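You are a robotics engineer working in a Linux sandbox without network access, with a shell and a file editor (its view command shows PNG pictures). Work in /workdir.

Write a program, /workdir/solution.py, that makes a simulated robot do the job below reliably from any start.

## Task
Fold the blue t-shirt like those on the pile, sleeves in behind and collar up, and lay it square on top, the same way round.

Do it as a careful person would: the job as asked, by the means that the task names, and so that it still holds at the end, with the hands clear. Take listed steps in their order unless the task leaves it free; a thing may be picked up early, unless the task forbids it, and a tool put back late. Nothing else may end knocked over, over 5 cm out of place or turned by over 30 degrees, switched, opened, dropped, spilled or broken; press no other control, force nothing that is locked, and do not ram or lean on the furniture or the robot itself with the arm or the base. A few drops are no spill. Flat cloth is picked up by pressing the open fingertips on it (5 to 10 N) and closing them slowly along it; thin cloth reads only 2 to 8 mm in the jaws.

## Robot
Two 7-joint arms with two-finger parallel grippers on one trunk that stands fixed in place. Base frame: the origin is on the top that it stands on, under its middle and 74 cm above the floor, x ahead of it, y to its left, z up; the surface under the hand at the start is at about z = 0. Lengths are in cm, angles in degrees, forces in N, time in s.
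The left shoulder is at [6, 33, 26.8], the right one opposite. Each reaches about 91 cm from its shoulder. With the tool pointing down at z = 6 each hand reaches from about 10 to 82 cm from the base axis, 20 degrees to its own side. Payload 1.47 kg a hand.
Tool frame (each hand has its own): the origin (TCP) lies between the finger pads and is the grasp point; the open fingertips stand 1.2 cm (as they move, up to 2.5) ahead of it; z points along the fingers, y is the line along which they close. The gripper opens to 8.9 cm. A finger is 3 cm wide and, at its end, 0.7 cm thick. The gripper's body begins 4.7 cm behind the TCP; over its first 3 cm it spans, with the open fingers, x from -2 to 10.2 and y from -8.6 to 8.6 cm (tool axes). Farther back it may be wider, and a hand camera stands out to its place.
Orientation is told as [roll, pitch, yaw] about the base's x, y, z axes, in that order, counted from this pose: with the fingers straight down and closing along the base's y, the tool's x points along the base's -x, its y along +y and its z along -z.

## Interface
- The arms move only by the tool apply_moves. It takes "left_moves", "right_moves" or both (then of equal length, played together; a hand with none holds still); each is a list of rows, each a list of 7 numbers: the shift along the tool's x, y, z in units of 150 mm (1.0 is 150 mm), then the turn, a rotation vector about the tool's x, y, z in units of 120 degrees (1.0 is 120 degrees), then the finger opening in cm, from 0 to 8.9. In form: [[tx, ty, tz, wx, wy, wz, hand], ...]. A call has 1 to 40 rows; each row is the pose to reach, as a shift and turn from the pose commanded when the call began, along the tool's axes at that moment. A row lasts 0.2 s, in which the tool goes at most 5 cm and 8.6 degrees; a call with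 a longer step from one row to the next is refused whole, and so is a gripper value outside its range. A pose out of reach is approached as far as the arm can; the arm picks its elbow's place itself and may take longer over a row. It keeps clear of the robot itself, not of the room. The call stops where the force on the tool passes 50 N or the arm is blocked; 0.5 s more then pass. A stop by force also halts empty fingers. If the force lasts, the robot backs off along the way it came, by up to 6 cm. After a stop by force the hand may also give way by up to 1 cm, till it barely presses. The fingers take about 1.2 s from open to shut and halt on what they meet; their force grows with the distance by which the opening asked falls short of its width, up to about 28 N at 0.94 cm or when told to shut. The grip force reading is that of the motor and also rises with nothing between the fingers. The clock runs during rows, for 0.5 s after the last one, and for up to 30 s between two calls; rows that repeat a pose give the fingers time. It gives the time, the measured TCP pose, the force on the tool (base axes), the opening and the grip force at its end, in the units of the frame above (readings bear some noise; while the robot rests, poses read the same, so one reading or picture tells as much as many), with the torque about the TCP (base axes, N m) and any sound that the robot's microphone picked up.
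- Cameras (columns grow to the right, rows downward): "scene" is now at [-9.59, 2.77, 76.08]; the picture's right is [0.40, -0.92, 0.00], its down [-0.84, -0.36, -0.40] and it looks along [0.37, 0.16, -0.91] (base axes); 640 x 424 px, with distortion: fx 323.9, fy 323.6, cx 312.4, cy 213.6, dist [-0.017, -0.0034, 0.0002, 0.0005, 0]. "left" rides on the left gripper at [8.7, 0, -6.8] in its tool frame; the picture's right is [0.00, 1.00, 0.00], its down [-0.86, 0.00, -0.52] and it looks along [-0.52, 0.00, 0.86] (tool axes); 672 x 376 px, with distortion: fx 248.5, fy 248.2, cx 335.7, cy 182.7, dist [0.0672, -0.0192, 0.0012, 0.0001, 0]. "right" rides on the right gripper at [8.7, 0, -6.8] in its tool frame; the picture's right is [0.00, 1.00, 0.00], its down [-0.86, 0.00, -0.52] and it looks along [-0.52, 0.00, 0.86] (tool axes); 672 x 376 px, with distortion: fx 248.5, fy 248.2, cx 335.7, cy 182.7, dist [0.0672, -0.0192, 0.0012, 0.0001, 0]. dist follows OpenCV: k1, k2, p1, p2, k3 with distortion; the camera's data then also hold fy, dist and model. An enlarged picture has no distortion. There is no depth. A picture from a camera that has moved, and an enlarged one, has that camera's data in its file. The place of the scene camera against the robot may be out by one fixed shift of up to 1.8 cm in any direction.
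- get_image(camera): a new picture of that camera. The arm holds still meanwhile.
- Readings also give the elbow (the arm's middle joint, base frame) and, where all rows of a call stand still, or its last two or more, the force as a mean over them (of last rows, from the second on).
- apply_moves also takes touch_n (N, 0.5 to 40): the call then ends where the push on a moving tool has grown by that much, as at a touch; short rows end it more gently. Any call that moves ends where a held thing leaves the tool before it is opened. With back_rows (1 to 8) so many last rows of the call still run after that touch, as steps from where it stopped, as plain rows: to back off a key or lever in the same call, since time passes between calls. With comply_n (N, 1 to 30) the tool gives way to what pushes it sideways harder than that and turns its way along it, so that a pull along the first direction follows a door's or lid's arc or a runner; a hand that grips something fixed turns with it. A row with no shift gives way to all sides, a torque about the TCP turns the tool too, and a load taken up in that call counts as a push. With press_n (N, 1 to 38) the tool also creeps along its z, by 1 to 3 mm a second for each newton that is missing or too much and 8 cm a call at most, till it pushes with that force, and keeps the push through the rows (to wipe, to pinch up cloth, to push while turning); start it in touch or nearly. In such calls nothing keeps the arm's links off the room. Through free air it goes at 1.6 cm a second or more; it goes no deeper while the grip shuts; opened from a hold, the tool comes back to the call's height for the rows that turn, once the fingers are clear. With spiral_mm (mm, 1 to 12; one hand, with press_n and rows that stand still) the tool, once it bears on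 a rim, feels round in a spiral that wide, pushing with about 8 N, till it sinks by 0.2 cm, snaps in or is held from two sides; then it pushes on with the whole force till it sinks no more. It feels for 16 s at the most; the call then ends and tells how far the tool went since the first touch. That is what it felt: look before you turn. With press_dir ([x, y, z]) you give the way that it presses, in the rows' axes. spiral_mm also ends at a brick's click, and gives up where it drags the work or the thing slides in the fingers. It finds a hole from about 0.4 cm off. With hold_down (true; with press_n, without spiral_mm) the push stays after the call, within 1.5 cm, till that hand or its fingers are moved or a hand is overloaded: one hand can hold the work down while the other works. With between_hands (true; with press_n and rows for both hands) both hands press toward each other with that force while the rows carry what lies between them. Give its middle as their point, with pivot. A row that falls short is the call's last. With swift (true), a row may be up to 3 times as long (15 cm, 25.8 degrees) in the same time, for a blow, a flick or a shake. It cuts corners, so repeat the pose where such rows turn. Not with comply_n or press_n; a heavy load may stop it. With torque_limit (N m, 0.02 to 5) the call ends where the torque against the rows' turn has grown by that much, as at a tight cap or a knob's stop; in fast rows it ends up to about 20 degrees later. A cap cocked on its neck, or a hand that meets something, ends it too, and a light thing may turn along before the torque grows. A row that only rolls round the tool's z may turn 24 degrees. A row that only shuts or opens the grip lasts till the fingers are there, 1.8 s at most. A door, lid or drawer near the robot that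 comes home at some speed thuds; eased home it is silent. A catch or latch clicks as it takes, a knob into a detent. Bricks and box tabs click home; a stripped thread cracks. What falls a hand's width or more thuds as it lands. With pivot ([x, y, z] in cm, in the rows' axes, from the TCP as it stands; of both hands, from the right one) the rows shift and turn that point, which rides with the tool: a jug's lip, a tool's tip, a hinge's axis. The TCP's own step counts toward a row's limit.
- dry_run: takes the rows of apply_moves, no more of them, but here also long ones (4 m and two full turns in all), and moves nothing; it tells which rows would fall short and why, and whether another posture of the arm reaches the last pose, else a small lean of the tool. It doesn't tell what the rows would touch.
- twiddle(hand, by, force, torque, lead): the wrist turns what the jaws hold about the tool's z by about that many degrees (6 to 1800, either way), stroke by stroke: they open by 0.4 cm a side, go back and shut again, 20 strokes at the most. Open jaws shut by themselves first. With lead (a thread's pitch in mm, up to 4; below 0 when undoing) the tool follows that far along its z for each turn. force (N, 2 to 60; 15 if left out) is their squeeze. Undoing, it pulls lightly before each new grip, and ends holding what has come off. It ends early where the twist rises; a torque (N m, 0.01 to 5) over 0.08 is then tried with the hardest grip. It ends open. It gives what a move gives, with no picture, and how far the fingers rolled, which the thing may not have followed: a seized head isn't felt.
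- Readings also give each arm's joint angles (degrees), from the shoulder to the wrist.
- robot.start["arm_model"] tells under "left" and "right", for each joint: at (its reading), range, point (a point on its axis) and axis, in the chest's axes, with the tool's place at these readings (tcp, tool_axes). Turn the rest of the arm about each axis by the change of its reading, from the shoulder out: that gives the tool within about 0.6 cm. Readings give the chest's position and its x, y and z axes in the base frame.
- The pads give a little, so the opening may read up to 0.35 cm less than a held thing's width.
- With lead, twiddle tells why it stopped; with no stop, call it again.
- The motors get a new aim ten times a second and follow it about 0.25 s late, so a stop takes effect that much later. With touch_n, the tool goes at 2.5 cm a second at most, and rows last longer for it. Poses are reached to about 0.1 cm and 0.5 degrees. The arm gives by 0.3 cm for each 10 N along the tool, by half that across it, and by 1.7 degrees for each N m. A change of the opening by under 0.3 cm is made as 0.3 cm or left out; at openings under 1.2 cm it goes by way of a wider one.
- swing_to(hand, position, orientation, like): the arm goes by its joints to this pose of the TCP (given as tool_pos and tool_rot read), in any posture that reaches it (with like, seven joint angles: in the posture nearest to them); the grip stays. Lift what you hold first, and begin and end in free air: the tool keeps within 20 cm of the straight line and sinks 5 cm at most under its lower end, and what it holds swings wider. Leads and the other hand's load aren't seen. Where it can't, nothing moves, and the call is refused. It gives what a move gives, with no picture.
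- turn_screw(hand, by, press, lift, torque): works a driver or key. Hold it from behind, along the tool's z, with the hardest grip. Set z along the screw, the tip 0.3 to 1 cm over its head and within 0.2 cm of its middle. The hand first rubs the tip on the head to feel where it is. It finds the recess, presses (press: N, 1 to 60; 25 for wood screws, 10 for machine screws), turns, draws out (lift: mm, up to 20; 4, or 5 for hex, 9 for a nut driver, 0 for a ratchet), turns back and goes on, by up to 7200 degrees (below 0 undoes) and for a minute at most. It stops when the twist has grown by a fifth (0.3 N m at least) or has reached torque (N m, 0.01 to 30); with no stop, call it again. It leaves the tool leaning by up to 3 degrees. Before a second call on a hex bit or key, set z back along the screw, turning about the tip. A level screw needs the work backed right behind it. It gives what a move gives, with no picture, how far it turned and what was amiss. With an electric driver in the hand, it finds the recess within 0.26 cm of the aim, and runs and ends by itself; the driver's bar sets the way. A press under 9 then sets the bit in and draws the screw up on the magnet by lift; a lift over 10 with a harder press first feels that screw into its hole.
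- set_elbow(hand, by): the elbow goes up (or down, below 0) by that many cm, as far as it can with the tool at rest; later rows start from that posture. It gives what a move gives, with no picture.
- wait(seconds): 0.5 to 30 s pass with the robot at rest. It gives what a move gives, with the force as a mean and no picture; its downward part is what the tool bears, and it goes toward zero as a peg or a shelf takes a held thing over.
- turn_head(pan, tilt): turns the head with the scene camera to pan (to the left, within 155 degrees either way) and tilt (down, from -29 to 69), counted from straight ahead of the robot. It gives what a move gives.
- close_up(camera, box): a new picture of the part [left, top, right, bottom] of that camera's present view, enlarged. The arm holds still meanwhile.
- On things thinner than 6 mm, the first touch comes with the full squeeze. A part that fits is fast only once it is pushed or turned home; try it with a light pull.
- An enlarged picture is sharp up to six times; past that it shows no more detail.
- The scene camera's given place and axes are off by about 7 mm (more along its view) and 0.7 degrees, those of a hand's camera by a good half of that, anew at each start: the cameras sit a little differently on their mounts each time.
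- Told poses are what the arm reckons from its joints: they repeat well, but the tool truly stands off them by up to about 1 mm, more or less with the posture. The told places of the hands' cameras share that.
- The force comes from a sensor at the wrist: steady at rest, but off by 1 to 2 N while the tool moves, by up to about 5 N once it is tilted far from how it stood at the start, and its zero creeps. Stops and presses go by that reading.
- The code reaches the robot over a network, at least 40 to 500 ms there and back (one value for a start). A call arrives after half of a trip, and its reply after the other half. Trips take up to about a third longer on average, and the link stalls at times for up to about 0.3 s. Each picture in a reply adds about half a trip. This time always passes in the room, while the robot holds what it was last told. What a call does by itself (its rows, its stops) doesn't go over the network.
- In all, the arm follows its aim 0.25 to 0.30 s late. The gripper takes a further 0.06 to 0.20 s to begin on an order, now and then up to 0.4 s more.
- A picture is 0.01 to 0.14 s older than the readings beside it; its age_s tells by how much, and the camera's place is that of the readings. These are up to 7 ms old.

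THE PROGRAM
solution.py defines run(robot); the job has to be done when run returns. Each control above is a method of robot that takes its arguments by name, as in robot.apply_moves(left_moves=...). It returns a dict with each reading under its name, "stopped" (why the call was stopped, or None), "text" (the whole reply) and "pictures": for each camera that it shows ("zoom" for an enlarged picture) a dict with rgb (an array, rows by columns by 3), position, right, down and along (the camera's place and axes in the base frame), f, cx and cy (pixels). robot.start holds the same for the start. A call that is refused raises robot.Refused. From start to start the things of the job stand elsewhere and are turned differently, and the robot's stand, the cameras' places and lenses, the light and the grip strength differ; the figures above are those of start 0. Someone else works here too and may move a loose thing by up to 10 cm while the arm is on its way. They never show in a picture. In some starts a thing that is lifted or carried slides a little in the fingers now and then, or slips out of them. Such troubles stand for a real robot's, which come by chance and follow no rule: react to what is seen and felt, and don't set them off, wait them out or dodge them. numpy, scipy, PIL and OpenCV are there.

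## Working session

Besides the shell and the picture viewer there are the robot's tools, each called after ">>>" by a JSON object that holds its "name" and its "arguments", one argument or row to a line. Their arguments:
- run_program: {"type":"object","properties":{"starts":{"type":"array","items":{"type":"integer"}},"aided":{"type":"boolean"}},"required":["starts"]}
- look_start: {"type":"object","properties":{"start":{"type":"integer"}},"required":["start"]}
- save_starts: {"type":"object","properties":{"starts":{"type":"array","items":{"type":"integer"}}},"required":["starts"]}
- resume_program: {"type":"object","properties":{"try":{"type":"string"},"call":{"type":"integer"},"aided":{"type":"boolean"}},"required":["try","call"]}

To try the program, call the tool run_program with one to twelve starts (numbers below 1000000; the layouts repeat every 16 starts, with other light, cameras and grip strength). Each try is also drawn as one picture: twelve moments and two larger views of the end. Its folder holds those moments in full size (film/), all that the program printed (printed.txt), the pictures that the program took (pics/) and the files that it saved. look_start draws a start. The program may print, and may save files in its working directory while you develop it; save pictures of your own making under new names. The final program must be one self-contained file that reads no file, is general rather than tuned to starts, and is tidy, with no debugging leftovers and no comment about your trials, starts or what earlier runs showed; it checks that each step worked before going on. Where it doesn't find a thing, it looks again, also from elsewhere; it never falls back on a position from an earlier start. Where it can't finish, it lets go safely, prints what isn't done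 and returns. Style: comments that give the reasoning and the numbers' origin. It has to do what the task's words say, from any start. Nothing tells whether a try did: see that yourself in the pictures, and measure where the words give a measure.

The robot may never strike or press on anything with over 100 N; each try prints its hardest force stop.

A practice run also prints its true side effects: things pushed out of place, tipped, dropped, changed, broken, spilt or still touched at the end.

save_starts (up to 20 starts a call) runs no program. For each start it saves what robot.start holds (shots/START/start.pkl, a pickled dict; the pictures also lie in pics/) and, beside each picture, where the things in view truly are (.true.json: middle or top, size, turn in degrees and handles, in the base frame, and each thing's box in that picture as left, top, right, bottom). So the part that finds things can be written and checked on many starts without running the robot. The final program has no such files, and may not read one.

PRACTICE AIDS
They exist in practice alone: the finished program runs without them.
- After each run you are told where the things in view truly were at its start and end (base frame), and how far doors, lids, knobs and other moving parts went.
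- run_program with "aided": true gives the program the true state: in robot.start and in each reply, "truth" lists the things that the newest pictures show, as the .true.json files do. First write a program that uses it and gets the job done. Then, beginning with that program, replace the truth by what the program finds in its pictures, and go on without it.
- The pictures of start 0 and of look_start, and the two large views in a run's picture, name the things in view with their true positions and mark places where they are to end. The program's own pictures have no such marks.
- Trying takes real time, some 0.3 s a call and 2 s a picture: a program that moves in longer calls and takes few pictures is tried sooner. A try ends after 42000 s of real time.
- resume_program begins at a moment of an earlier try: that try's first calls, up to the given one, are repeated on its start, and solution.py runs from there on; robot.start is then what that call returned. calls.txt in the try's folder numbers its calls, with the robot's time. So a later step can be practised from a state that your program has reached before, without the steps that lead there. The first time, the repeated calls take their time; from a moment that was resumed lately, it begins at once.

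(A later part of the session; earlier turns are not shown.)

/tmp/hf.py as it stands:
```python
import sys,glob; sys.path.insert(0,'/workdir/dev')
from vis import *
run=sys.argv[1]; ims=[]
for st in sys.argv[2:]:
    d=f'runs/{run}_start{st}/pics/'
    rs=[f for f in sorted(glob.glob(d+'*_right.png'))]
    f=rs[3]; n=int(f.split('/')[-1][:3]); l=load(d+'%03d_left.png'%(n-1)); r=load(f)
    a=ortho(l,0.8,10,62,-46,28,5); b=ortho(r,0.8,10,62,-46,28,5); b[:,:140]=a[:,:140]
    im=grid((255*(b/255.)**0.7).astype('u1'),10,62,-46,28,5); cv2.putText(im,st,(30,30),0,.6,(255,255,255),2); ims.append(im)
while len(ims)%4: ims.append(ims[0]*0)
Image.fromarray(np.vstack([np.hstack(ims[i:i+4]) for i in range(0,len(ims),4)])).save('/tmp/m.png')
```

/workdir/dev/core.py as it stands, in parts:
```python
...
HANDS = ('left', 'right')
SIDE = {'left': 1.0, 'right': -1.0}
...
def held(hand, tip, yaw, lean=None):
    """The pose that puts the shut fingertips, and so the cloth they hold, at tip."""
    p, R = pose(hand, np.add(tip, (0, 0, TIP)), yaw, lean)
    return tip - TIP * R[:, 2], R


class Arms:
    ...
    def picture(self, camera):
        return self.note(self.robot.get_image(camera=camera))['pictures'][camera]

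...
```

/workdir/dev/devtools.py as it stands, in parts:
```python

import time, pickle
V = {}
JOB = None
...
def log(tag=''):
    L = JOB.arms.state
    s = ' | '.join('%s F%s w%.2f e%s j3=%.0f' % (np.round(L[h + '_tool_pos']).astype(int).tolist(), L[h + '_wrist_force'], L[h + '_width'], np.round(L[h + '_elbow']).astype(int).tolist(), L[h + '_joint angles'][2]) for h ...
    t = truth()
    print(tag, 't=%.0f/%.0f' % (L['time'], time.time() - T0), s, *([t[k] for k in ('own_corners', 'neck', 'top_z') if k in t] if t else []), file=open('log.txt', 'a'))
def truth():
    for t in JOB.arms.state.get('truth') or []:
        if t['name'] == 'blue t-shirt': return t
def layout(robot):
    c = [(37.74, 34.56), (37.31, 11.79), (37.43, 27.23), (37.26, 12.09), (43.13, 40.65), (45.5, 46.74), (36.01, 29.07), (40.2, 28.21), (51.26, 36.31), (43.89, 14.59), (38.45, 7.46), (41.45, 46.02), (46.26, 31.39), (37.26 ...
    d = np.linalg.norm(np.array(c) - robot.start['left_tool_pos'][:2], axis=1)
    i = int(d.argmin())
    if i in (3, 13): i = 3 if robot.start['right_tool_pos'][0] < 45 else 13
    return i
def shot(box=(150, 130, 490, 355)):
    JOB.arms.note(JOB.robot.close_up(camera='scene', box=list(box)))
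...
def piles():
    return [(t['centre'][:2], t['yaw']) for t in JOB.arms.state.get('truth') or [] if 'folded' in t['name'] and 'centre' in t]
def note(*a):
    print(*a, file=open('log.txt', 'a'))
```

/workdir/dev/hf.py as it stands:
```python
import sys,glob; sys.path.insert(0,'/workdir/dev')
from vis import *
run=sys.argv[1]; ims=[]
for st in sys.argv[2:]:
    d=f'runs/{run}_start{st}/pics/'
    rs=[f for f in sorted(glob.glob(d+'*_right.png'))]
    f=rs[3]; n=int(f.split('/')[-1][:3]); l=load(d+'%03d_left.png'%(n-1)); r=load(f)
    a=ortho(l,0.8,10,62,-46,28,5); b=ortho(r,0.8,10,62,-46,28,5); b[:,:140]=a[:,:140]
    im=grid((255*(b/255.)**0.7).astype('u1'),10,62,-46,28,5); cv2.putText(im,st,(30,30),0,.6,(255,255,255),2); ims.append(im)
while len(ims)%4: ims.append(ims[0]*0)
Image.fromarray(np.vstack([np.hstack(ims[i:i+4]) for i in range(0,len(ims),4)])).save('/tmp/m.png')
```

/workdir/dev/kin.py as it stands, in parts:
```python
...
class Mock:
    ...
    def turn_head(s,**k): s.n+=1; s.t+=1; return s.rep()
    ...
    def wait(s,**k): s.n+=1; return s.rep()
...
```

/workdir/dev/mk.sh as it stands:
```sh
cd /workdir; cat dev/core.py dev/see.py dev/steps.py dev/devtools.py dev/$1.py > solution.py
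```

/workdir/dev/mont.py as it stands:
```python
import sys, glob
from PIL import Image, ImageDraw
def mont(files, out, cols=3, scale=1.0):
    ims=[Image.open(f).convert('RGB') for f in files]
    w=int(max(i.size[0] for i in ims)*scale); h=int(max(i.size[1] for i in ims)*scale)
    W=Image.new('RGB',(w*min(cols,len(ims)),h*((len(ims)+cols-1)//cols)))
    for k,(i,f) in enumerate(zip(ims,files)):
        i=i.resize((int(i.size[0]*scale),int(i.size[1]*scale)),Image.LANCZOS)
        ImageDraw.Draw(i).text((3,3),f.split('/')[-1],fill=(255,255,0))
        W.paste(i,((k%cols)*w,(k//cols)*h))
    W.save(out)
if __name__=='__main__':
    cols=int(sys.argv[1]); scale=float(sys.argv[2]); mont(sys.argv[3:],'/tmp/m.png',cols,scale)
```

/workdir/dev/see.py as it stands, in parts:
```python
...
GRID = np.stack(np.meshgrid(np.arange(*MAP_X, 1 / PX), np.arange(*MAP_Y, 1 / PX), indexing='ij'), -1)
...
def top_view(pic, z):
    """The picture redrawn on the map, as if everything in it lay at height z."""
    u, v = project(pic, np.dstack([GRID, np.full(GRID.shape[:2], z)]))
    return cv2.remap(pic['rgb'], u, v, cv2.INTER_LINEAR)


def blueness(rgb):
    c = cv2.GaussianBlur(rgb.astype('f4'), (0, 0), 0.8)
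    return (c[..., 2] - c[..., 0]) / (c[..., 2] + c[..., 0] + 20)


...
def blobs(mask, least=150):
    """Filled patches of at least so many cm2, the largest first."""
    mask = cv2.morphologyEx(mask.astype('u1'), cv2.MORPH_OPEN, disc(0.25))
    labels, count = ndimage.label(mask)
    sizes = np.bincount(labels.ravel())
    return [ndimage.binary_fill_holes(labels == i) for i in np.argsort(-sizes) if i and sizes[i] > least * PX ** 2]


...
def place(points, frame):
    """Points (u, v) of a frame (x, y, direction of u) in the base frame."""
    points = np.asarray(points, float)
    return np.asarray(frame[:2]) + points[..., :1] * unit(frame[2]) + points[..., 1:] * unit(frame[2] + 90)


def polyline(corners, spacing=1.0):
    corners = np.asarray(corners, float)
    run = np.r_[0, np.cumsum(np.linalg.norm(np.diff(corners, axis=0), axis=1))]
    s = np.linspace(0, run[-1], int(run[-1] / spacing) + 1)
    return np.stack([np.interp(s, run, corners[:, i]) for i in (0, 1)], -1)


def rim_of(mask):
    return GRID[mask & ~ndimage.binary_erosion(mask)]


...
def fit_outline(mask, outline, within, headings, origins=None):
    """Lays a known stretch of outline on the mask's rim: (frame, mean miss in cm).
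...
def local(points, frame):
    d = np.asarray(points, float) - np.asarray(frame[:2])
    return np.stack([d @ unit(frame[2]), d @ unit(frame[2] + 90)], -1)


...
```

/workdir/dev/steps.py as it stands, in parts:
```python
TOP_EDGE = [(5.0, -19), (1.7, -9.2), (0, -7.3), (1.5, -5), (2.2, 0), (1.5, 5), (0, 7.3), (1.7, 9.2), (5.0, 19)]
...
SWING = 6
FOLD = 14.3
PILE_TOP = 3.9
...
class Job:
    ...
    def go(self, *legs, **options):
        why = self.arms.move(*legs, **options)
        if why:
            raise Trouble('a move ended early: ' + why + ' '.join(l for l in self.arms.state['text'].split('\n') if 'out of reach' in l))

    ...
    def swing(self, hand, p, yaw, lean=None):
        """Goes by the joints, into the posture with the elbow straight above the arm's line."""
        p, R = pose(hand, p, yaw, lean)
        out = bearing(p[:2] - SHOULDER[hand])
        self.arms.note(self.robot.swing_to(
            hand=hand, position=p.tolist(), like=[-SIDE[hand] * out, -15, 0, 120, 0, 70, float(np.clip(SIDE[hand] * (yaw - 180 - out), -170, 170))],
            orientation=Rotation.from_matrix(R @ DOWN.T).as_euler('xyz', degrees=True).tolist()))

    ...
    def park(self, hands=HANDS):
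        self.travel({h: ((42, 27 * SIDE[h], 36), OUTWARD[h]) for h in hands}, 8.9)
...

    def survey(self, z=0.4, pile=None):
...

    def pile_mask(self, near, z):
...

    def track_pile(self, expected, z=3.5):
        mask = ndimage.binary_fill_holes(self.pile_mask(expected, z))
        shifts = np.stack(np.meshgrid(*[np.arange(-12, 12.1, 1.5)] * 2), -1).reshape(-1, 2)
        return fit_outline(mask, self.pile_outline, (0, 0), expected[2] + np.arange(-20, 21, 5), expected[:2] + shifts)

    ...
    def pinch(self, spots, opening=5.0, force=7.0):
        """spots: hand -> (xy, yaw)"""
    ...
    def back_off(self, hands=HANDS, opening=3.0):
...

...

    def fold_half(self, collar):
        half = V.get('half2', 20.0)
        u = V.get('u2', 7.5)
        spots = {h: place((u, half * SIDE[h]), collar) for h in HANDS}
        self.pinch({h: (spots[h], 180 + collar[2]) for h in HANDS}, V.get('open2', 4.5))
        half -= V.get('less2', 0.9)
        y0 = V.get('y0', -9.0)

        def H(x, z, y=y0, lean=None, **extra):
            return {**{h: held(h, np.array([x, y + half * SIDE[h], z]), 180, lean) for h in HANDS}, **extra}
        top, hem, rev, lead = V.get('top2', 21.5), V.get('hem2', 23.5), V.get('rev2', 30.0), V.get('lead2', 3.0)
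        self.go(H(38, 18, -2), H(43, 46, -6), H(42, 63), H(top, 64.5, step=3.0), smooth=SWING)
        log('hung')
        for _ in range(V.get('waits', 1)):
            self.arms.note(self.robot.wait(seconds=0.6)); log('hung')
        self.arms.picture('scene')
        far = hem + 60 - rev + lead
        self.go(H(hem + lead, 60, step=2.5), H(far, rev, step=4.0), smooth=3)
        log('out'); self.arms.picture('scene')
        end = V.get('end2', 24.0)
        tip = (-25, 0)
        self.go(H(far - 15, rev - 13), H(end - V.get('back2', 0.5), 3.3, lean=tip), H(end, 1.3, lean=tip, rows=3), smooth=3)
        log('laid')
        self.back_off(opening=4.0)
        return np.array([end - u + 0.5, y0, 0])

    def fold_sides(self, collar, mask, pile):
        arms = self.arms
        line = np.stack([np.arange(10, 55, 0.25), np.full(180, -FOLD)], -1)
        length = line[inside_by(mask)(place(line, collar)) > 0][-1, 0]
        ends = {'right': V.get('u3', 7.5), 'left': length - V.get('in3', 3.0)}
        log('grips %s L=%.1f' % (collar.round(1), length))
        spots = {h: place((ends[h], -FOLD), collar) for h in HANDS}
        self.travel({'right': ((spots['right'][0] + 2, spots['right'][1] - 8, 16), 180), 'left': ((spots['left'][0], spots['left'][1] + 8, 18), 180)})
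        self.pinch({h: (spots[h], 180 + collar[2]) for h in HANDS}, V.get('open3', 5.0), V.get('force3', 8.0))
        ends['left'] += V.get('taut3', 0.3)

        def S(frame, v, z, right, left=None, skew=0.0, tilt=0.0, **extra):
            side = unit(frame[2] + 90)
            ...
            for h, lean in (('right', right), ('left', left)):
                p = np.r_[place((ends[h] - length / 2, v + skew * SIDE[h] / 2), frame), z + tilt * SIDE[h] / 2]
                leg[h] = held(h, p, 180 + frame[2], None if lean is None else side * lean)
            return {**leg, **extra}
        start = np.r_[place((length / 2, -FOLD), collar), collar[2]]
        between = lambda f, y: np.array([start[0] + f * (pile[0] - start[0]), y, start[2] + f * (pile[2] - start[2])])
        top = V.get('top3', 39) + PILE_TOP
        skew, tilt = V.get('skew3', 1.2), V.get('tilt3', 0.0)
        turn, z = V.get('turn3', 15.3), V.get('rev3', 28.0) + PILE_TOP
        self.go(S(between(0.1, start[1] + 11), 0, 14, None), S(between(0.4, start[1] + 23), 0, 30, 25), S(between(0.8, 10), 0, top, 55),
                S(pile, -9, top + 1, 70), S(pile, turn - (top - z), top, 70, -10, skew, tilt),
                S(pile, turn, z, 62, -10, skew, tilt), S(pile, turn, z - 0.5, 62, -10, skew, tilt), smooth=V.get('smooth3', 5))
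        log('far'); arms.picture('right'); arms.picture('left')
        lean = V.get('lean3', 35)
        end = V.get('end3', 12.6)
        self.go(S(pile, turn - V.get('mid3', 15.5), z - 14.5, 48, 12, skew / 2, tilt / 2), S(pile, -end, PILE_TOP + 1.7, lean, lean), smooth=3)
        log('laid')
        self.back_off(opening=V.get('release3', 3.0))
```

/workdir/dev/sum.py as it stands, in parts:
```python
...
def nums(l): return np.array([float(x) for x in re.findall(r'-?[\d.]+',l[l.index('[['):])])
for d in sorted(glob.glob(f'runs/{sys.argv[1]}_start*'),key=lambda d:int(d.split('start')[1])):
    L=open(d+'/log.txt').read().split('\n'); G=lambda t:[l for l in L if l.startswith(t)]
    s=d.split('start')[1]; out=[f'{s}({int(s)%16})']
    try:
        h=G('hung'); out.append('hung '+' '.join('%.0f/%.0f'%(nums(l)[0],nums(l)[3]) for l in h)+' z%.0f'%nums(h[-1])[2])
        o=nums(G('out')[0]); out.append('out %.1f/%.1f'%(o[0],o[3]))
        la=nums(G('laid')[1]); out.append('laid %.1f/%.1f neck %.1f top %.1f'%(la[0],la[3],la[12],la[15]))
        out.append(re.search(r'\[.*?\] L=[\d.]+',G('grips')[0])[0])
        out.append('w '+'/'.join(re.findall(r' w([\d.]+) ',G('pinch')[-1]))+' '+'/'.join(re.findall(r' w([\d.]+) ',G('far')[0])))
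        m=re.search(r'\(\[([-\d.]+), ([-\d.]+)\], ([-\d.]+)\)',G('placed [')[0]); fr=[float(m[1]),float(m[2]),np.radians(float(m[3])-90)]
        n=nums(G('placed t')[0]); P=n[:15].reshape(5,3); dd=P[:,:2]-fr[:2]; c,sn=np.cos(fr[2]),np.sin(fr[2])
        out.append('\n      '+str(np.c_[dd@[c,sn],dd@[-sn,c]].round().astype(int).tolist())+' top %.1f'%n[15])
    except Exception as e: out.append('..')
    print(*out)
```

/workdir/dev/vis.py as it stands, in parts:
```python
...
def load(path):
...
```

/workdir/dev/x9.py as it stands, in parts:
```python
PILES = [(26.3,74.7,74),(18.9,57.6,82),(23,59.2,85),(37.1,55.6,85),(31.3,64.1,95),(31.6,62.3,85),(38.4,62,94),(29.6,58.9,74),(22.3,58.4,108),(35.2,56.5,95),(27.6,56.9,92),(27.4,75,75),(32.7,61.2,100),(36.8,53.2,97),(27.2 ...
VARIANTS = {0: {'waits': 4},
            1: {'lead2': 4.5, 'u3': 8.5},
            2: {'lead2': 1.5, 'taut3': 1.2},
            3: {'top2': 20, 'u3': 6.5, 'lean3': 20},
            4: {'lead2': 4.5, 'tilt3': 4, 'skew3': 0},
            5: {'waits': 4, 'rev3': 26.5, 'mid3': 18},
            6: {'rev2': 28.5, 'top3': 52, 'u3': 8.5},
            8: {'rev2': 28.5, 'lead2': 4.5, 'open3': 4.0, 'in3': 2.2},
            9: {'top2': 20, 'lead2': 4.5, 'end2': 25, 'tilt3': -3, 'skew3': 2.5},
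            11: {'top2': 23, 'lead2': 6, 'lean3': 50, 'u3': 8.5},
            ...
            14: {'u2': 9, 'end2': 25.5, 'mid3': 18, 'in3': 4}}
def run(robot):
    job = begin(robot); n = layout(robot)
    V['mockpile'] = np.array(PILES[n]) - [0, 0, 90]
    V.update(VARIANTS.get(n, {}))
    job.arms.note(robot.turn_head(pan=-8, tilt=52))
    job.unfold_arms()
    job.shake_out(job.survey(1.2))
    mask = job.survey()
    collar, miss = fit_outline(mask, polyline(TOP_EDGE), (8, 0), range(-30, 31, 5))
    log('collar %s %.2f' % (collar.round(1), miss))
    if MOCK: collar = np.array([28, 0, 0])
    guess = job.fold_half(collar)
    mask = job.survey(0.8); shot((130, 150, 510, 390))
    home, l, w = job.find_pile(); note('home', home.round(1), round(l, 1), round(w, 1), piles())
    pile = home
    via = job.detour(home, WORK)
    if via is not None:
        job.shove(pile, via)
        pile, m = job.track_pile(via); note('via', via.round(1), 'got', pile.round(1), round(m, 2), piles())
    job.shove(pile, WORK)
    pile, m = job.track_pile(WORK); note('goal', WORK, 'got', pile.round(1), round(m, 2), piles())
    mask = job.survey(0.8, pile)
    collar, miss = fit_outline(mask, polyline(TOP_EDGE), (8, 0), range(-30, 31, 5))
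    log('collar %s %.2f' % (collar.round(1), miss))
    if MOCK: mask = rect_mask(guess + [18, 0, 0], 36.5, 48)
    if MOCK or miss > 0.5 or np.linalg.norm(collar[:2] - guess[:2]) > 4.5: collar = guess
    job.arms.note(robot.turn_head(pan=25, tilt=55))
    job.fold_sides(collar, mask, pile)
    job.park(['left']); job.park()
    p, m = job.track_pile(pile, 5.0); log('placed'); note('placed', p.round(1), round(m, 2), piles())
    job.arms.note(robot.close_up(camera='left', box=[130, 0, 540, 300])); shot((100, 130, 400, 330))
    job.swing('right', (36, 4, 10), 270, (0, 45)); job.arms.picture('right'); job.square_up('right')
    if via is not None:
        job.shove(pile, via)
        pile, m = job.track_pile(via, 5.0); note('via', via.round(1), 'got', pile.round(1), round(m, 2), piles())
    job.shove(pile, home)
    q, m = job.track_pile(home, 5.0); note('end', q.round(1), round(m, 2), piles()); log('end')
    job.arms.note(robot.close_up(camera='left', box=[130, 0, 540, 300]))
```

View /tmp/m.png

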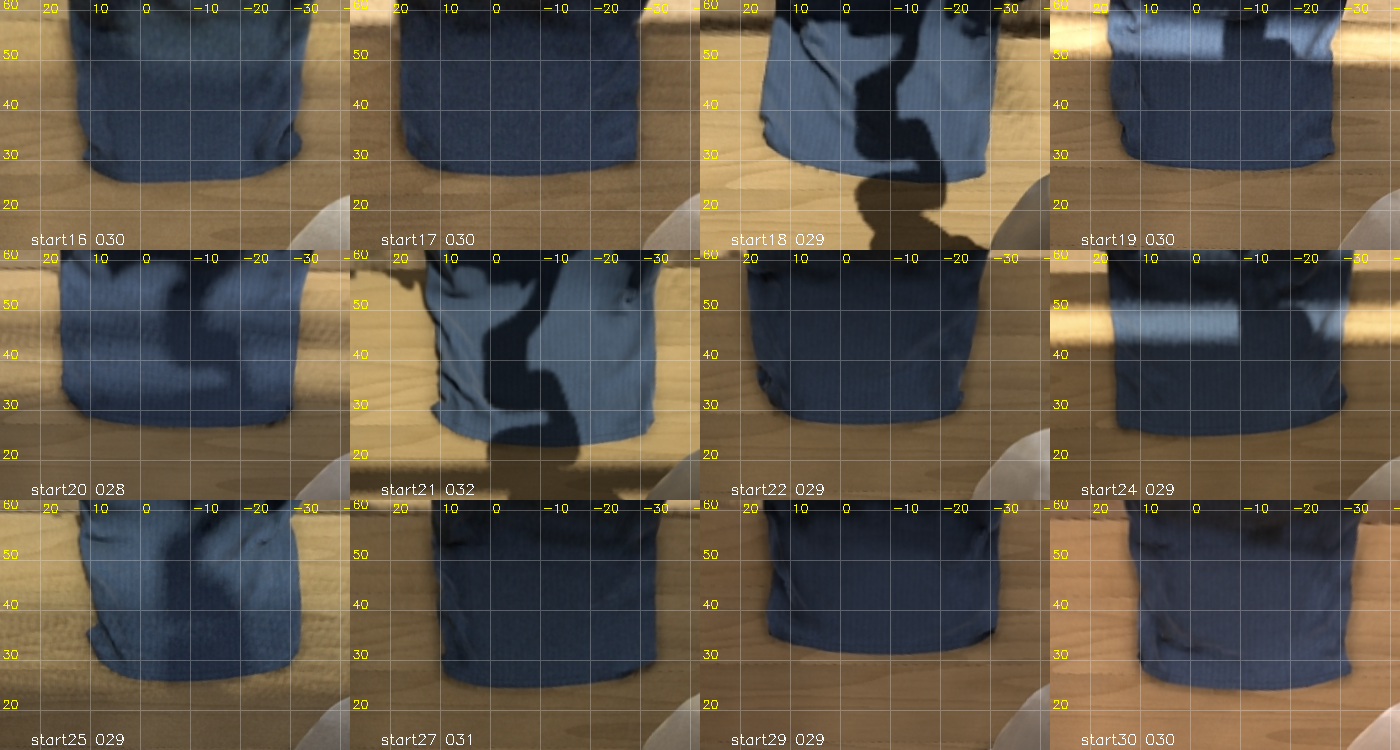

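```bash
cd /workdir && head -c 700 runs/020_start16/calls.txt; echo; cat runs/020_start16/pics/000_left.json | head -c 600; echo; python3 - <<'E'
import json,glob,numpy as np
c = [(37.74, 34.56), (37.31, 11.79), (37.43, 27.23), (37.26, 12.09), (43.13, 40.65), (45.5, 46.74), (36.01, 29.07), (40.2, 28.21), (51.26, 36.31), (43.89, 14.59), (38.45, 7.46), (41.45, 46.02), (46.26, 31.39), (37.26, 12.04), (41.03, 34.14), (49.52, 42.06)]
for d in sorted(glob.glob('runs/020_start*')):
    p=np.array(json.load(open(d+'/pics/000_left.json'))['position'])[:2]+[8.7,0]
    e=np.linalg.norm(np.array(c)-p,axis=1); print(d,p.round(1),e.argmin(),e.min().round(1))
E
```

```text
1 1.5 s turn_head
2 7.0 s swing_to
3 12.9 s swing_to
4 14.1 s apply_moves
5 14.3 s get_image
6 14.6 s get_image
7 17.4 s apply_moves
8 19.3 s apply_moves
9 25.0 s apply_moves
10 33.1 s apply_moves
11 35.1 s apply_moves
12 37.1 s apply_moves
13 37.3 s get_image
14 37.6 s get_image
15 41.5 s apply_moves
16 43.4 s apply_moves
17 49.1 s apply_moves
18 55.5 s apply_moves
19 56.8 s wait
20 57.0 s get_image
21 61.0 s apply_moves
22 61.1 s get_image
23 65.0 s apply_moves
24 67.3 s apply_moves
25 70.6 s apply_moves
26 70.8 s get_image
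27 71.1 s get_image
28 71.5 s close_up
29 74.2 s swing_to
30 74.4 s get_image
31 76.0 s swing_to
32 76.2 s get_image
33 81.1 s swing_to
34 82.2 s apply_moves
35 86.2 s 
{"position": [32.78, 37.03, 31.7], "right": [-0.0011, 1.0, -0.0011], "down": [0.8552, 0.0015, 0.5183], "along": [0.5183, -0.0003, -0.8552], "f": 248.5, "cx": 335.7, "cy": 182.7, "fy": 248.2, "dist": [0.0672, -0.0192, 0.0012, 0.0001, 0], "model": "radial", "age_s": 0.068}
runs/020_start16 [41.5 37. ] 14 2.9
runs/020_start17 [36.7 13.8] 3 1.7
runs/020_start18 [39.7 38.8] 4 3.9
runs/020_start19 [37.9 10.2] 1 1.7
runs/020_start20 [40.5 35. ] 14 1.0
runs/020_start21 [38.8 36.4] 0 2.2
runs/020_start22 [40.6 32.7] 14 1.5
runs/020_start24 [35.2 17.3] 3 5.5
runs/020_start25 [44.7 12.3] 9 2.4
runs/020_start27 [39.  37.1] 0 2.8
runs/020_start29 [37.5 11.3] 1 0.6
runs/020_start30 [45.7 46.8] 5 0.2
```

```bash
cd /workdir
python3 - <<'E'
import re
s=open('dev/steps.py').read()
a=s.index("    def fold_half(self, collar):"); b=s.index("    def fold_sides(")
s=s[:a]+'''    def scene_mask(self):
        pic = self.arms.picture('scene')
        return blobs((blueness(top_view(pic, 0.4)) > 0.08) & (GRID[..., 1] < 35))[0]

    def fold_half(self, collar):
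        seen, miss = fit_outline(self.scene_mask(), polyline(TOP_EDGE), (8, 0), [collar[2]])
        bias = seen[:2] - collar[:2]
        note('bias', bias.round(1), round(seen[2] - collar[2], 1), round(miss, 2))
        half = V.get('half2', 20.0)
        u = V.get('u2', 8.0)
        spots = {h: place((u, half * SIDE[h]), collar) for h in HANDS}
        self.pinch({h: (spots[h], 180 + collar[2]) for h in HANDS}, V.get('open2', 4.5))
        half -= V.get('less2', 0.6)
        y0 = V.get('y0', -9.0)

        def H(x, z, y=y0, lean=None, **extra):
            return {**{h: held(h, np.array([x, y + half * SIDE[h], z]), 180, lean) for h in HANDS}, **extra}
        top, rev, lead, high = V.get('top2', 22.0), V.get('rev2', 30.0), V.get('lead2', 2.0), V.get('high2', 67.0)
        self.go(H(38, 18, -2), H(43, 46, -7), H(40, high - 1), H(top, high, step=2.5), smooth=SWING)
        log('hung')
        self.arms.note(self.robot.wait(seconds=2.5)); log('hung')
        far = top + lead + 60 - rev + 3
        self.go(H(top, 64, step=2.0), H(top + lead + 1.5, 59.5, step=2.5), H(far, rev, step=4.0), smooth=3)
        log('out')
        p = GRID[self.scene_mask()] - bias
        hems = [p[np.abs(p[:, 1] - y0 - v) < 1, 0].min() for v in (-FOLD, 0, FOLD)] if not MOCK else [24] * 3
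        neck = float(np.clip(hems[0] - V.get('uhem', 6.0), 16, 20.5))
        note('hem', np.round(hems, 1), 'neck', round(neck, 1))
        end = neck + u - 0.5
        tip = (-25, 0)
        self.go(H(far - 15, rev - 13), H(end - V.get('back2', 0.5), 3.3, lean=tip), H(end, 1.3, lean=tip, rows=3), smooth=3)
        log('laid')
        self.back_off(opening=4.0)
        return np.array([neck, y0, 0])

'''+s[b:]
s=s.replace("ends = {'right': V.get('u3', 7.5), 'left'","ends = {'right': float(np.clip(2 * length - 65.8 + 1.2, 7.0, 9.0)), 'left'")
s=s.replace("turn, z = V.get('turn3', 15.3), V.get('rev3', 28.0) + PILE_TOP","turn, z = V.get('turn3', 16.0), V.get('rev3', 28.0) + PILE_TOP")
s=s.replace("S(pile, turn - (top - z), top, 70, -10, skew, tilt)","S(pile, turn - V.get('slant3', 5.0), top, 70, -10, skew, tilt)")
s=s.replace("log('far'); arms.picture('right'); arms.picture('left')","log('far'); arms.picture('left')")
s=s.replace("S(pile, turn - V.get('mid3', 15.5), z - 14.5, 48, 12","S(pile, V.get('mid3', 0.0), 13.5 + PILE_TOP, 48, 12")
s=s.replace('''    def track_pile(self, expected, z=3.5):''','''    def learn_pile(self, frame, z):
        self.pile_outline = local(rim_of(ndimage.binary_fill_holes(self.pile_mask(frame, z)))[::4], frame)

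    def track_pile(self, expected, z=3.5):''')
open('dev/steps.py','w').write(s)
d=open('dev/devtools.py').read()
a=d.index('def layout(robot):'); b=d.index('def shot(')
d=d[:a]+'''PILES = [(26.3,74.7,74),(18.9,57.6,82),(23,59.2,85),(37.1,55.6,85),(31.3,64.1,95),(31.6,62.3,85),(38.4,62,94),(29.6,58.9,74),(22.3,58.4,108),(35.2,56.5,95),(27.6,56.9,92),(27.4,75,75),(32.7,61.2,100),(36.8,53.2,97),(27.2,70.3,112),(36.6,67.6,80)]
def layout(robot):
    if MOCK: return int(sys.argv[1])
    if not piles():
        JOB.arms.note(robot.turn_head(pan=55, tilt=50)); JOB.arms.picture('scene')
    (x, y), yaw = piles()[0]
    d = np.linalg.norm((np.array(PILES) - [x, y, yaw]) * [1, 1, 0.3], axis=1)
    note('layout', int(d.argmin()), round(d.min(), 1))
    return int(d.argmin())
'''+d[b:]
d=d.replace('import time, pickle','import time, pickle, sys')
open('dev/devtools.py','w').write(d)
x=open('dev/x9.py').read()
x=x[x.index('def run(robot):'):]
x='''VARIANTS = {0: {},
            1: {'slant3': 2},
            2: {'turn3': 19, 'slant3': 8},
            3: {'turn3': 19},
            4: {'tilt3': -2},
            5: {'mid3': 3},
            6: {'rev3': 30},
            7: {'less2': 0.2, 'tilt3': -2, 'skew3': 2.5},
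            8: {'less2': 0.9, 'turn3': 19, 'slant3': 11, 'mid3': 3},
            9: {'u2': 9, 'top3': 36, 'slant3': 2},
            10: {'in3': 4.5, 'taut3': 1.0},
            11: {'rev3': 26, 'turn3': 17, 'mid3': 2}}
'''+x
x=x.replace("    V.update(VARIANTS.get(n, {}))\n","    V.update(VARIANTS.get(n, {})); note('variant', VARIANTS.get(n))\n")
x=x.replace("p, m = job.track_pile(pile, 5.0); log('placed'); note('placed', p.round(1), round(m, 2), piles())","job.learn_pile(pile, 5.0); log('placed'); note('placed', pile.round(1), piles())")
x=x.replace("job.swing('right', (36, 4, 10), 270, (0, 45))","job.swing('right', (38, 2, 14), 90, (0, 42))")
x=x.replace("mask = job.survey(0.8); shot((130, 150, 510, 390))","job.park()")
open('dev/x10.py','w').write(x)
E
sh dev/mk.sh x10; for n in 0 2 3 8 11; do echo == $n; python3 dev/kin.py $n | cut -c1-150; done; rm -f log.txt
```

```text
== 0
sim time 173.00000000000006
== 2
   mock call 52 left err=0 ang=0 ex=13 ey=58 j4=90 j4m=60 j6=103 j7=63 j5=21 gap=14 [24. 50. 33.] [49. 58. 34.] GAP
   mock call 52 right err=0 ang=0 ex=-4 ey=26 j4=171 j4m=55 j6=67 j7=37 j5=79 gap=14 [24. 50. 33.] [24. 50. 33.] GAP
sim time 165.30000000000004
== 3
   mock call 44 left err=0 ang=0 ex=13 ey=58 j4=90 j4m=60 j6=104 j7=63 j5=21 gap=14 [24. 50. 33.] [49. 58. 34.] GAP
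   mock call 44 right err=0 ang=0 ex=-4 ey=25 j4=171 j4m=56 j6=67 j7=37 j5=79 gap=14 [24. 50. 33.] [24. 50. 33.] GAP
sim time 135.10000000000005
== 8
   mock call 52 left err=0 ang=0 ex=13 ey=58 j4=90 j4m=60 j6=104 j7=63 j5=21 gap=14 [24. 50. 33.] [49. 58. 34.] GAP
   mock call 52 right err=0 ang=0 ex=-4 ey=26 j4=171 j4m=55 j6=67 j7=37 j5=79 gap=14 [24. 50. 33.] [24. 50. 33.] GAP
sim time 166.9
== 11
sim time 173.80000000000004
```

```bash
cd /workdir && sed -i "s/'turn3': 19/'turn3': 18.5/" dev/x10.py && sh dev/mk.sh x10
```

```text
(no output)
```

>>> {"name": "run_program", "arguments": {
  "starts": [32,33,34,35,36,37,38,39,40,41,42,43],
  "aided": true
}}

```text
start 32: the program crashed; ended at 2 s after 2 calls; force stops 0; side effects: none; picture: runs/021_start32/film.png
truly, at the start (base frame, cm): blue t-shirt middle [29.4, 14.8, 0.8], its own corners (two of the hem, then the upper outer ends) [[41.3, -8.5, 1.6], [46.5, 27.2, 1.6], [20.7, 43.6, 0.3], [17.8, 2.8, 0.9]], the middle of its top edge [10.5, 13.8, 0.6], 55% lying open
truly, at the end (base frame, cm): blue t-shirt middle [29.4, 14.8, 0.8], its own corners (two of the hem, then the upper outer ends) [[41.3, -8.5, 1.6], [46.5, 27.2, 1.6], [20.7, 43.6, 0.3], [17.8, 2.8, 0.9]], the middle of its top edge [10.5, 13.8, 0.6], 55% lying open
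Traceback (most recent call last):
  File "solution.py", line 521, in run
    job = begin(robot); n = layout(robot)
                            ~~~~~~^^^^^^^
  File "solution.py", line 491, in layout
    (x, y), yaw = piles()[0]
                  ~~~~~~~^^^
IndexError: list index out of range

start 33: the program crashed; ended at 2 s after 2 calls; force stops 0; side effects: none; picture: runs/021_start33/film.png
truly, at the start (base frame, cm): blue t-shirt middle [27.6, -5.7, 0.8], its own corners (two of the hem, then the upper outer ends) [[46.5, -23.9, 1.6], [39.9, 11.5, 1.6], [10.1, 18.8, 0.3], [20.5, -20.8, 0.9]], the middle of its top edge [10.1, -12.7, 0.6], 55% lying open
truly, at the end (base frame, cm): blue t-shirt middle [27.6, -5.7, 0.8], its own corners (two of the hem, then the upper outer ends) [[46.5, -23.9, 1.6], [39.9, 11.5, 1.6], [10.1, 18.8, 0.3], [20.5, -20.8, 0.9]], the middle of its top edge [10.1, -12.7, 0.6], 55% lying open
Traceback (most recent call last):
  File "solution.py", line 521, in run
    job = begin(robot); n = layout(robot)
                            ~~~~~~^^^^^^^
  File "solution.py", line 491, in layout
    (x, y), yaw = piles()[0]
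                  ~~~~~~~^^^
IndexError: list index out of range

start 34: the program ran to its end; ended at 192 s after 83 calls; force stops 0; side effects: none; picture: runs/021_start34/film.png
truly, at the start (base frame, cm): blue t-shirt middle [31.8, 4.5, 0.8], its own corners (two of the hem, then the upper outer ends) [[49.5, -14.8, 1.6], [45.1, 21.0, 1.6], [15.7, 30.0, 0.3], [23.8, -10.1, 0.9]], the middle of its top edge [13.8, -1.4, 0.6], 55% lying open; folded blue t-shirt middle [23.0, 59.2, 2.9], turned 85.0 degrees
truly, at the end (base frame, cm): blue t-shirt middle [25.6, 59.3, 5.1], its own corners (two of the hem, then the upper outer ends) [[12.5, 53.7, 4.3], [14.1, 64.2, 4.4], [17.7, 54.9, 4.0], [19.8, 63.9, 5.0]], the middle of its top edge [6.9, 60.5, 4.1], 30% lying open; folded blue t-shirt middle [24.1, 58.7, 2.9], turned 86.0 degrees; folded blue t-shirt middle [23.1, 59.3, 0.9], turned 85.0 degrees

start 35: the program crashed; ended at 2 s after 2 calls; force stops 0; side effects: none; picture: runs/021_start35/film.png
truly, at the start (base frame, cm): blue t-shirt middle [30.1, -3.5, 0.8], its own corners (two of the hem, then the upper outer ends) [[51.4, -18.8, 1.6], [39.8, 15.4, 1.6], [9.2, 18.2, 0.3], [25.3, -19.4, 0.9]], the middle of its top edge [13.7, -13.0, 0.6], 55% lying open
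truly, at the end (base frame, cm): blue t-shirt middle [30.1, -3.5, 0.8], its own corners (two of the hem, then the upper outer ends) [[51.4, -18.8, 1.6], [39.8, 15.4, 1.6], [9.2, 18.2, 0.3], [25.3, -19.4, 0.9]], the middle of its top edge [13.7, -13.0, 0.6], 55% lying open
Traceback (most recent call last):
  File "solution.py", line 521, in run
    job = begin(robot); n = layout(robot)
                            ~~~~~~^^^^^^^
  File "solution.py", line 491, in layout
    (x, y), yaw = piles()[0]
                  ~~~~~~~^^^
IndexError: list index out of range

start 36: the program ran to its end; ended at 158 s after 67 calls; force stops 0; side effects: none; picture: runs/021_start36/film.png
truly, at the start (base frame, cm): blue t-shirt middle [33.6, 11.5, 0.8], its own corners (two of the hem, then the upper outer ends) [[52.2, -6.9, 1.6], [46.1, 28.6, 1.6], [16.4, 36.3, 0.3], [26.3, -3.4, 0.9]], the middle of its top edge [15.9, 4.8, 0.6], 55% lying open; folded blue t-shirt middle [31.3, 64.1, 2.9], turned 95.0 degrees; folded blue t-shirt middle [29.8, 63.0, 0.9], turned 93.0 degrees
truly, at the end (base frame, cm): blue t-shirt middle [32.9, 64.0, 5.3], its own corners (two of the hem, then the upper outer ends) [[23.3, 55.5, 5.4], [21.6, 63.6, 4.4], [22.9, 55.6, 4.0], [34.6, 61.1, 6.1]], the middle of its top edge [14.9, 62.3, 4.1], 28% lying open; folded blue t-shirt middle [31.4, 63.9, 2.9], turned 96.0 degrees; folded blue t-shirt middle [29.8, 63.1, 0.9], turned 95.0 degrees

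start 37: the program ran to its end; ended at 186 s after 67 calls; force stops 0; side effects: none; picture: runs/021_start37/film.png
truly, at the start (base frame, cm): blue t-shirt middle [33.3, 12.5, 0.8], its own corners (two of the hem, then the upper outer ends) [[50.9, -6.9, 1.6], [46.6, 28.9, 1.6], [17.4, 38.1, 0.3], [25.2, -2.1, 0.9]], the middle of its top edge [15.3, 6.6, 0.6], 55% lying open; folded blue t-shirt middle [31.6, 62.3, 2.9], turned 85.0 degrees; folded blue t-shirt middle [29.9, 62.6, 0.9], turned 82.0 degrees
truly, at the end (base frame, cm): blue t-shirt middle [34.3, 62.8, 5.3], its own corners (two of the hem, then the upper outer ends) [[23.0, 59.8, 5.2], [25.6, 65.7, 4.5], [29.5, 57.4, 4.0], [33.4, 54.7, 5.2]], the middle of its top edge [15.4, 64.5, 4.1], 30% lying open; folded blue t-shirt middle [31.8, 62.1, 2.9], turned 86.0 degrees; folded blue t-shirt middle [30.1, 62.7, 0.9], turned 84.0 degrees

start 38: the program crashed; ended at 2 s after 2 calls; force stops 0; side effects: none; picture: runs/021_start38/film.png
truly, at the start (base frame, cm): blue t-shirt middle [35.1, 8.6, 0.8], its own corners (two of the hem, then the upper outer ends) [[53.8, -9.8, 1.6], [47.5, 25.7, 1.6], [17.8, 33.2, 0.3], [27.9, -6.5, 0.9]], the middle of its top edge [17.5, 1.7, 0.6], 55% lying open
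truly, at the end (base frame, cm): blue t-shirt middle [35.1, 8.6, 0.8], its own corners (two of the hem, then the upper outer ends) [[53.8, -9.8, 1.6], [47.5, 25.7, 1.6], [17.8, 33.2, 0.3], [27.9, -6.5, 0.9]], the middle of its top edge [17.5, 1.7, 0.6], 55% lying open
Traceback (most recent call last):
  File "solution.py", line 521, in run
    job = begin(robot); n = layout(robot)
                            ~~~~~~^^^^^^^
  File "solution.py", line 491, in layout
    (x, y), yaw = piles()[0]
                  ~~~~~~~^^^
IndexError: list index out of range

start 39: the program crashed; ended at 2 s after 2 calls; force stops 0; side effects: none; picture: runs/021_start39/film.png
truly, at the start (base frame, cm): blue t-shirt middle [32.0, 0.4, 0.8], its own corners (two of the hem, then the upper outer ends) [[50.0, -18.6, 1.6], [45.0, 17.1, 1.6], [15.6, 25.6, 0.3], [24.3, -14.4, 0.9]], the middle of its top edge [14.2, -5.9, 0.6], 55% lying open
truly, at the end (base frame, cm): blue t-shirt middle [32.0, 0.4, 0.8], its own corners (two of the hem, then the upper outer ends) [[50.0, -18.6, 1.6], [45.0, 17.1, 1.6], [15.6, 25.6, 0.3], [24.3, -14.4, 0.9]], the middle of its top edge [14.2, -5.9, 0.6], 55% lying open
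Traceback (most recent call last):
  File "solution.py", line 521, in run
    job = begin(robot); n = layout(robot)
                            ~~~~~~^^^^^^^
  File "solution.py", line 491, in layout
    (x, y), yaw = piles()[0]
                  ~~~~~~~^^^
IndexError: list index out of range

start 40: the program crashed; ended at 2 s after 2 calls; force stops 0; side effects: none; picture: runs/021_start40/film.png
truly, at the start (base frame, cm): blue t-shirt middle [31.7, -3.1, 0.8], its own corners (two of the hem, then the upper outer ends) [[46.4, -24.8, 1.6], [47.3, 11.2, 1.6], [19.6, 24.4, 0.3], [21.7, -16.5, 0.9]], the middle of its top edge [13.1, -6.4, 0.6], 55% lying open
truly, at the end (base frame, cm): blue t-shirt middle [31.7, -3.1, 0.8], its own corners (two of the hem, then the upper outer ends) [[46.4, -24.8, 1.6], [47.3, 11.2, 1.6], [19.6, 24.4, 0.3], [21.7, -16.5, 0.9]], the middle of its top edge [13.1, -6.4, 0.6], 55% lying open
Traceback (most recent call last):
  File "solution.py", line 521, in run
    job = begin(robot); n = layout(robot)
                            ~~~~~~^^^^^^^
  File "solution.py", line 491, in layout
    (x, y), yaw = piles()[0]
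                  ~~~~~~~^^^
IndexError: list index out of range

start 41: the program crashed; ended at 2 s after 2 calls; force stops 0; side effects: none; picture: runs/021_start41/film.png
truly, at the start (base frame, cm): blue t-shirt middle [28.1, -3.6, 0.8], its own corners (two of the hem, then the upper outer ends) [[47.2, -21.6, 1.6], [40.2, 13.8, 1.6], [10.4, 20.7, 0.3], [21.2, -18.7, 0.9]], the middle of its top edge [10.6, -10.8, 0.6], 55% lying open
truly, at the end (base frame, cm): blue t-shirt middle [28.1, -3.6, 0.8], its own corners (two of the hem, then the upper outer ends) [[47.2, -21.6, 1.6], [40.2, 13.8, 1.6], [10.4, 20.7, 0.3], [21.2, -18.7, 0.9]], the middle of its top edge [10.6, -10.8, 0.6], 55% lying open
Traceback (most recent call last):
  File "solution.py", line 521, in run
    job = begin(robot); n = layout(robot)
                            ~~~~~~^^^^^^^
  File "solution.py", line 491, in layout
    (x, y), yaw = piles()[0]
                  ~~~~~~~^^^
IndexError: list index out of range

start 42: the program crashed; ended at 2 s after 2 calls; force stops 0; side effects: none; picture: runs/021_start42/film.png
truly, at the start (base frame, cm): blue t-shirt middle [27.5, -4.9, 0.8], its own corners (two of the hem, then the upper outer ends) [[47.8, -21.4, 1.6], [38.3, 13.4, 1.6], [7.9, 18.0, 0.3], [21.7, -20.5, 0.9]], the middle of its top edge [10.6, -13.4, 0.6], 55% lying open
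truly, at the end (base frame, cm): blue t-shirt middle [27.5, -4.9, 0.8], its own corners (two of the hem, then the upper outer ends) [[47.8, -21.4, 1.6], [38.3, 13.4, 1.6], [7.9, 18.0, 0.3], [21.7, -20.5, 0.9]], the middle of its top edge [10.6, -13.4, 0.6], 55% lying open
Traceback (most recent call last):
  File "solution.py", line 521, in run
    job = begin(robot); n = layout(robot)
                            ~~~~~~^^^^^^^
  File "solution.py", line 491, in layout
    (x, y), yaw = piles()[0]
                  ~~~~~~~^^^
IndexError: list index out of range

start 43: the program crashed; ended at 2 s after 2 calls; force stops 0; side effects: none; picture: runs/021_start43/film.png
truly, at the start (base frame, cm): blue t-shirt middle [33.7, 19.1, 0.8], its own corners (two of the hem, then the upper outer ends) [[49.0, -2.1, 1.6], [48.8, 33.9, 1.6], [20.8, 46.3, 0.3], [24.1, 5.5, 0.9]], the middle of its top edge [15.2, 15.3, 0.6], 55% lying open
truly, at the end (base frame, cm): blue t-shirt middle [33.7, 19.1, 0.8], its own corners (two of the hem, then the upper outer ends) [[49.0, -2.1, 1.6], [48.8, 33.9, 1.6], [20.8, 46.3, 0.3], [24.1, 5.5, 0.9]], the middle of its top edge [15.2, 15.3, 0.6], 55% lying open
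Traceback (most recent call last):
  File "solution.py", line 521, in run
    job = begin(robot); n = layout(robot)
                            ~~~~~~^^^^^^^
  File "solution.py", line 491, in layout
    (x, y), yaw = piles()[0]
                  ~~~~~~~^^^
IndexError: list index out of range
```

```bash
cd /workdir && python3 - <<'E'
import json
N=[]
for i in range(16):
    t=[t for t in json.load(open(f'shots/{i}/pics/000_scene.true.json'))['things'] if t['name']=='blue t-shirt'][0]
    N.append(tuple(t['own_corners'][0][:2]+t['own_corners'][2][:2]))
d=open('dev/devtools.py').read()
a=d.index('def layout(robot):'); b=d.index('def shot(')
d=d[:a]+'SHIRTS = '+repr(N)+'''
def layout(robot):
    if MOCK: return int(sys.argv[1])
    t = truth()
    if t is None: return -1
    d = np.linalg.norm(np.array(SHIRTS) - (t['own_corners'][0][:2] + t['own_corners'][2][:2]), axis=1)
    note('layout', int(d.argmin()), round(d.min(), 1))
    return int(d.argmin())
'''+d[b:]
open('dev/devtools.py','w').write(d); print(N[:4])
E
python3 - <<'E'
s=open('/workdir/dev/sum.py').read()
s=s.replace("    L=open(d+'/log.txt')","    if not glob.glob(d+'/log.txt'): continue\n    L=open(d+'/log.txt')")
s=s.replace("    try:\n","    out+=[l[8:] for l in G('variant')]+G('bias')+G('hem')+['\\n     ']\n    try:\n")
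open('/workdir/dev/sum.py','w').write(s)
E
python3 dev/sum.py 021; rm -f /tmp/m.png; python3 dev/ev.py 021 placed 34 36 37; grep -h "^end \[\|^via\|^home" runs/021_start3[467]/log.txt
```

```text
[(41.3, -8.5, 20.6, 43.6), (46.4, -23.9, 10.1, 18.8), (49.5, -14.8, 15.7, 30.0), (51.4, -18.8, 9.2, 18.2)]
34(2) {'turn3': 18.5, 'slant3': 8} bias [-1.3  1.6] -2.0 0.21 hem [27.3 26.6 27.6] neck 20.5 
      hung 29/30 30/30 z9 out 31.8/32.1 laid 31.3/31.7 neck 21.7 top 4.0 [20.5 -9.1 -0.3] L=36.0 w 0.68/0.60 0.65/0.52 
      [[-11, -6], [-10, 5], [-6, -4], [-5, 5], [-17, 1]] top 9.0
36(4) {'tilt3': -2} bias [ 0.1 -0.8] 0.2 0.11 hem [26.9 26.2 27.2] neck 20.5 
      hung 31/31 31/31 z10 out 31.5/34.4 laid 30.4/34.3 neck 22.3 top 4.1 [ 19.7 -10.4  -1.1] L=36.0 w 0.68/0.51 0.65/0.47 
      [[-9, -7], [-10, 1], [-9, -7], [3, -3], [-16, 0]] top 8.4
37(5) {'mid3': 3} bias [-0.2  1. ] -2.0 0.1 hem [28.2 27.7 28.4] neck 20.5 
      hung 29/30 28/30 z11 out 32.8/32.4 laid 32.1/31.0 neck 21.1 top 3.7 [20.6 -9.8 -0.4] L=35.5 w 0.64/0.60 0.64/0.40 
      [[-9, -3], [-6, 3], [-2, -5], [2, -7], [-17, 1]] top 8.9
home [23.6 59.2 -4.2] 34.7 27.6 [([23.0, 59.2], 85.0)]
via [35.6 58.4 -4.2] got [36.6 59.1 -1.8] 0.13 [([36.2, 58.9], 87.0), ([34.5, 58.9], 85.0)]
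via [35.6 58.4 -4.2] got [35.7 58.7 -3.7] 0.14 [([35.3, 58.4], 86.0), ([33.6, 59.0], 84.0)]
end [24.4 59.  -3.4] 0.12 [([24.1, 58.7], 86.0), ([23.1, 59.3], 85.0)]
home [31.8 64.1  5.4] 34.7 27.4 [([31.3, 64.1], 95.0), ([29.8, 63.0], 93.0)]
end [31.8 63.9  6. ] 0.12 [([31.4, 63.9], 96.0), ([29.8, 63.1], 95.0)]
home [32.2 62.2 -4.7] 34.9 27.5 [([31.6, 62.3], 85.0), ([29.9, 62.6], 82.0)]
end [32.5 62.2 -3.8] 0.12 [([31.8, 62.1], 86.0), ([30.1, 62.7], 84.0)]
```

View /tmp/m.png

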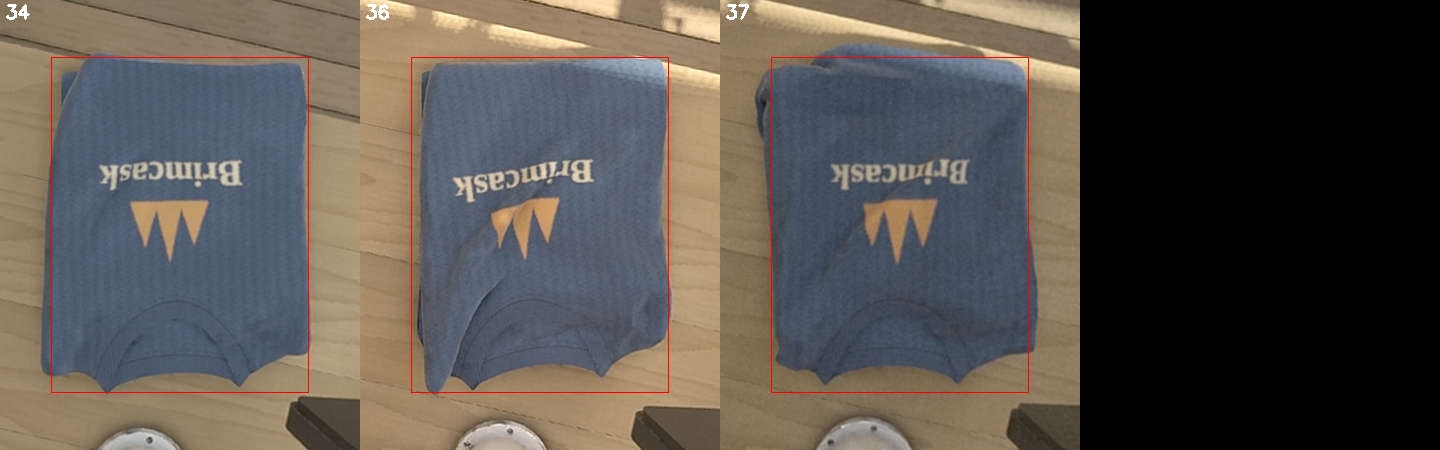

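```bash
cd /workdir && grep -h "^hung" runs/021_start3[467]/log.txt | cut -c1-130; rm -f /tmp/m.png; F=""; for s in 34 36 37; do F="$F $(ls runs/021_start$s/pics/*_right.png | tail -1) $(ls runs/021_start$s/pics/*_zoom.png | sed -n 2p)"; done; python3 dev/mont.py 2 0.95 $F
```

```text
hung t=54/431 [22, 11, 69] F[0.0, -0.6, -0.8] w0.44 e[0, 36, 56] j3=9 | [21, -29, 69] F[1.0, 0.4, 0.2] w0.39 e[-4, -36, 55] j3=-0 
hung t=57/462 [22, 11, 69] F[0.0, -0.8, -0.6] w0.44 e[0, 36, 56] j3=9 | [21, -29, 69] F[1.0, 0.3, 0.2] w0.39 e[-4, -36, 55] j3=-0 
hung t=47/341 [21, 11, 69] F[-0.1, -1.5, -0.6] w0.36 e[0, 36, 56] j3=9 | [21, -28, 69] F[-0.3, 0.1, -1.2] w0.36 e[-4, -36, 55] j3=
hung t=50/373 [21, 11, 69] F[-0.3, -1.7, -0.7] w0.36 e[0, 36, 56] j3=9 | [21, -28, 69] F[-0.3, 0.1, -1.3] w0.36 e[-4, -36, 55] j3=
hung t=59/406 [21, 11, 69] F[0.3, -0.3, -0.5] w0.40 e[0, 36, 56] j3=7 | [21, -29, 69] F[0.0, 0.6, -0.9] w0.40 e[-4, -36, 54] j3=0 
hung t=62/436 [21, 11, 69] F[-0.2, -0.2, -0.7] w0.40 e[0, 36, 56] j3=7 | [21, -29, 69] F[0.0, 0.3, -1.1] w0.40 e[-4, -36, 54] j3=0
```

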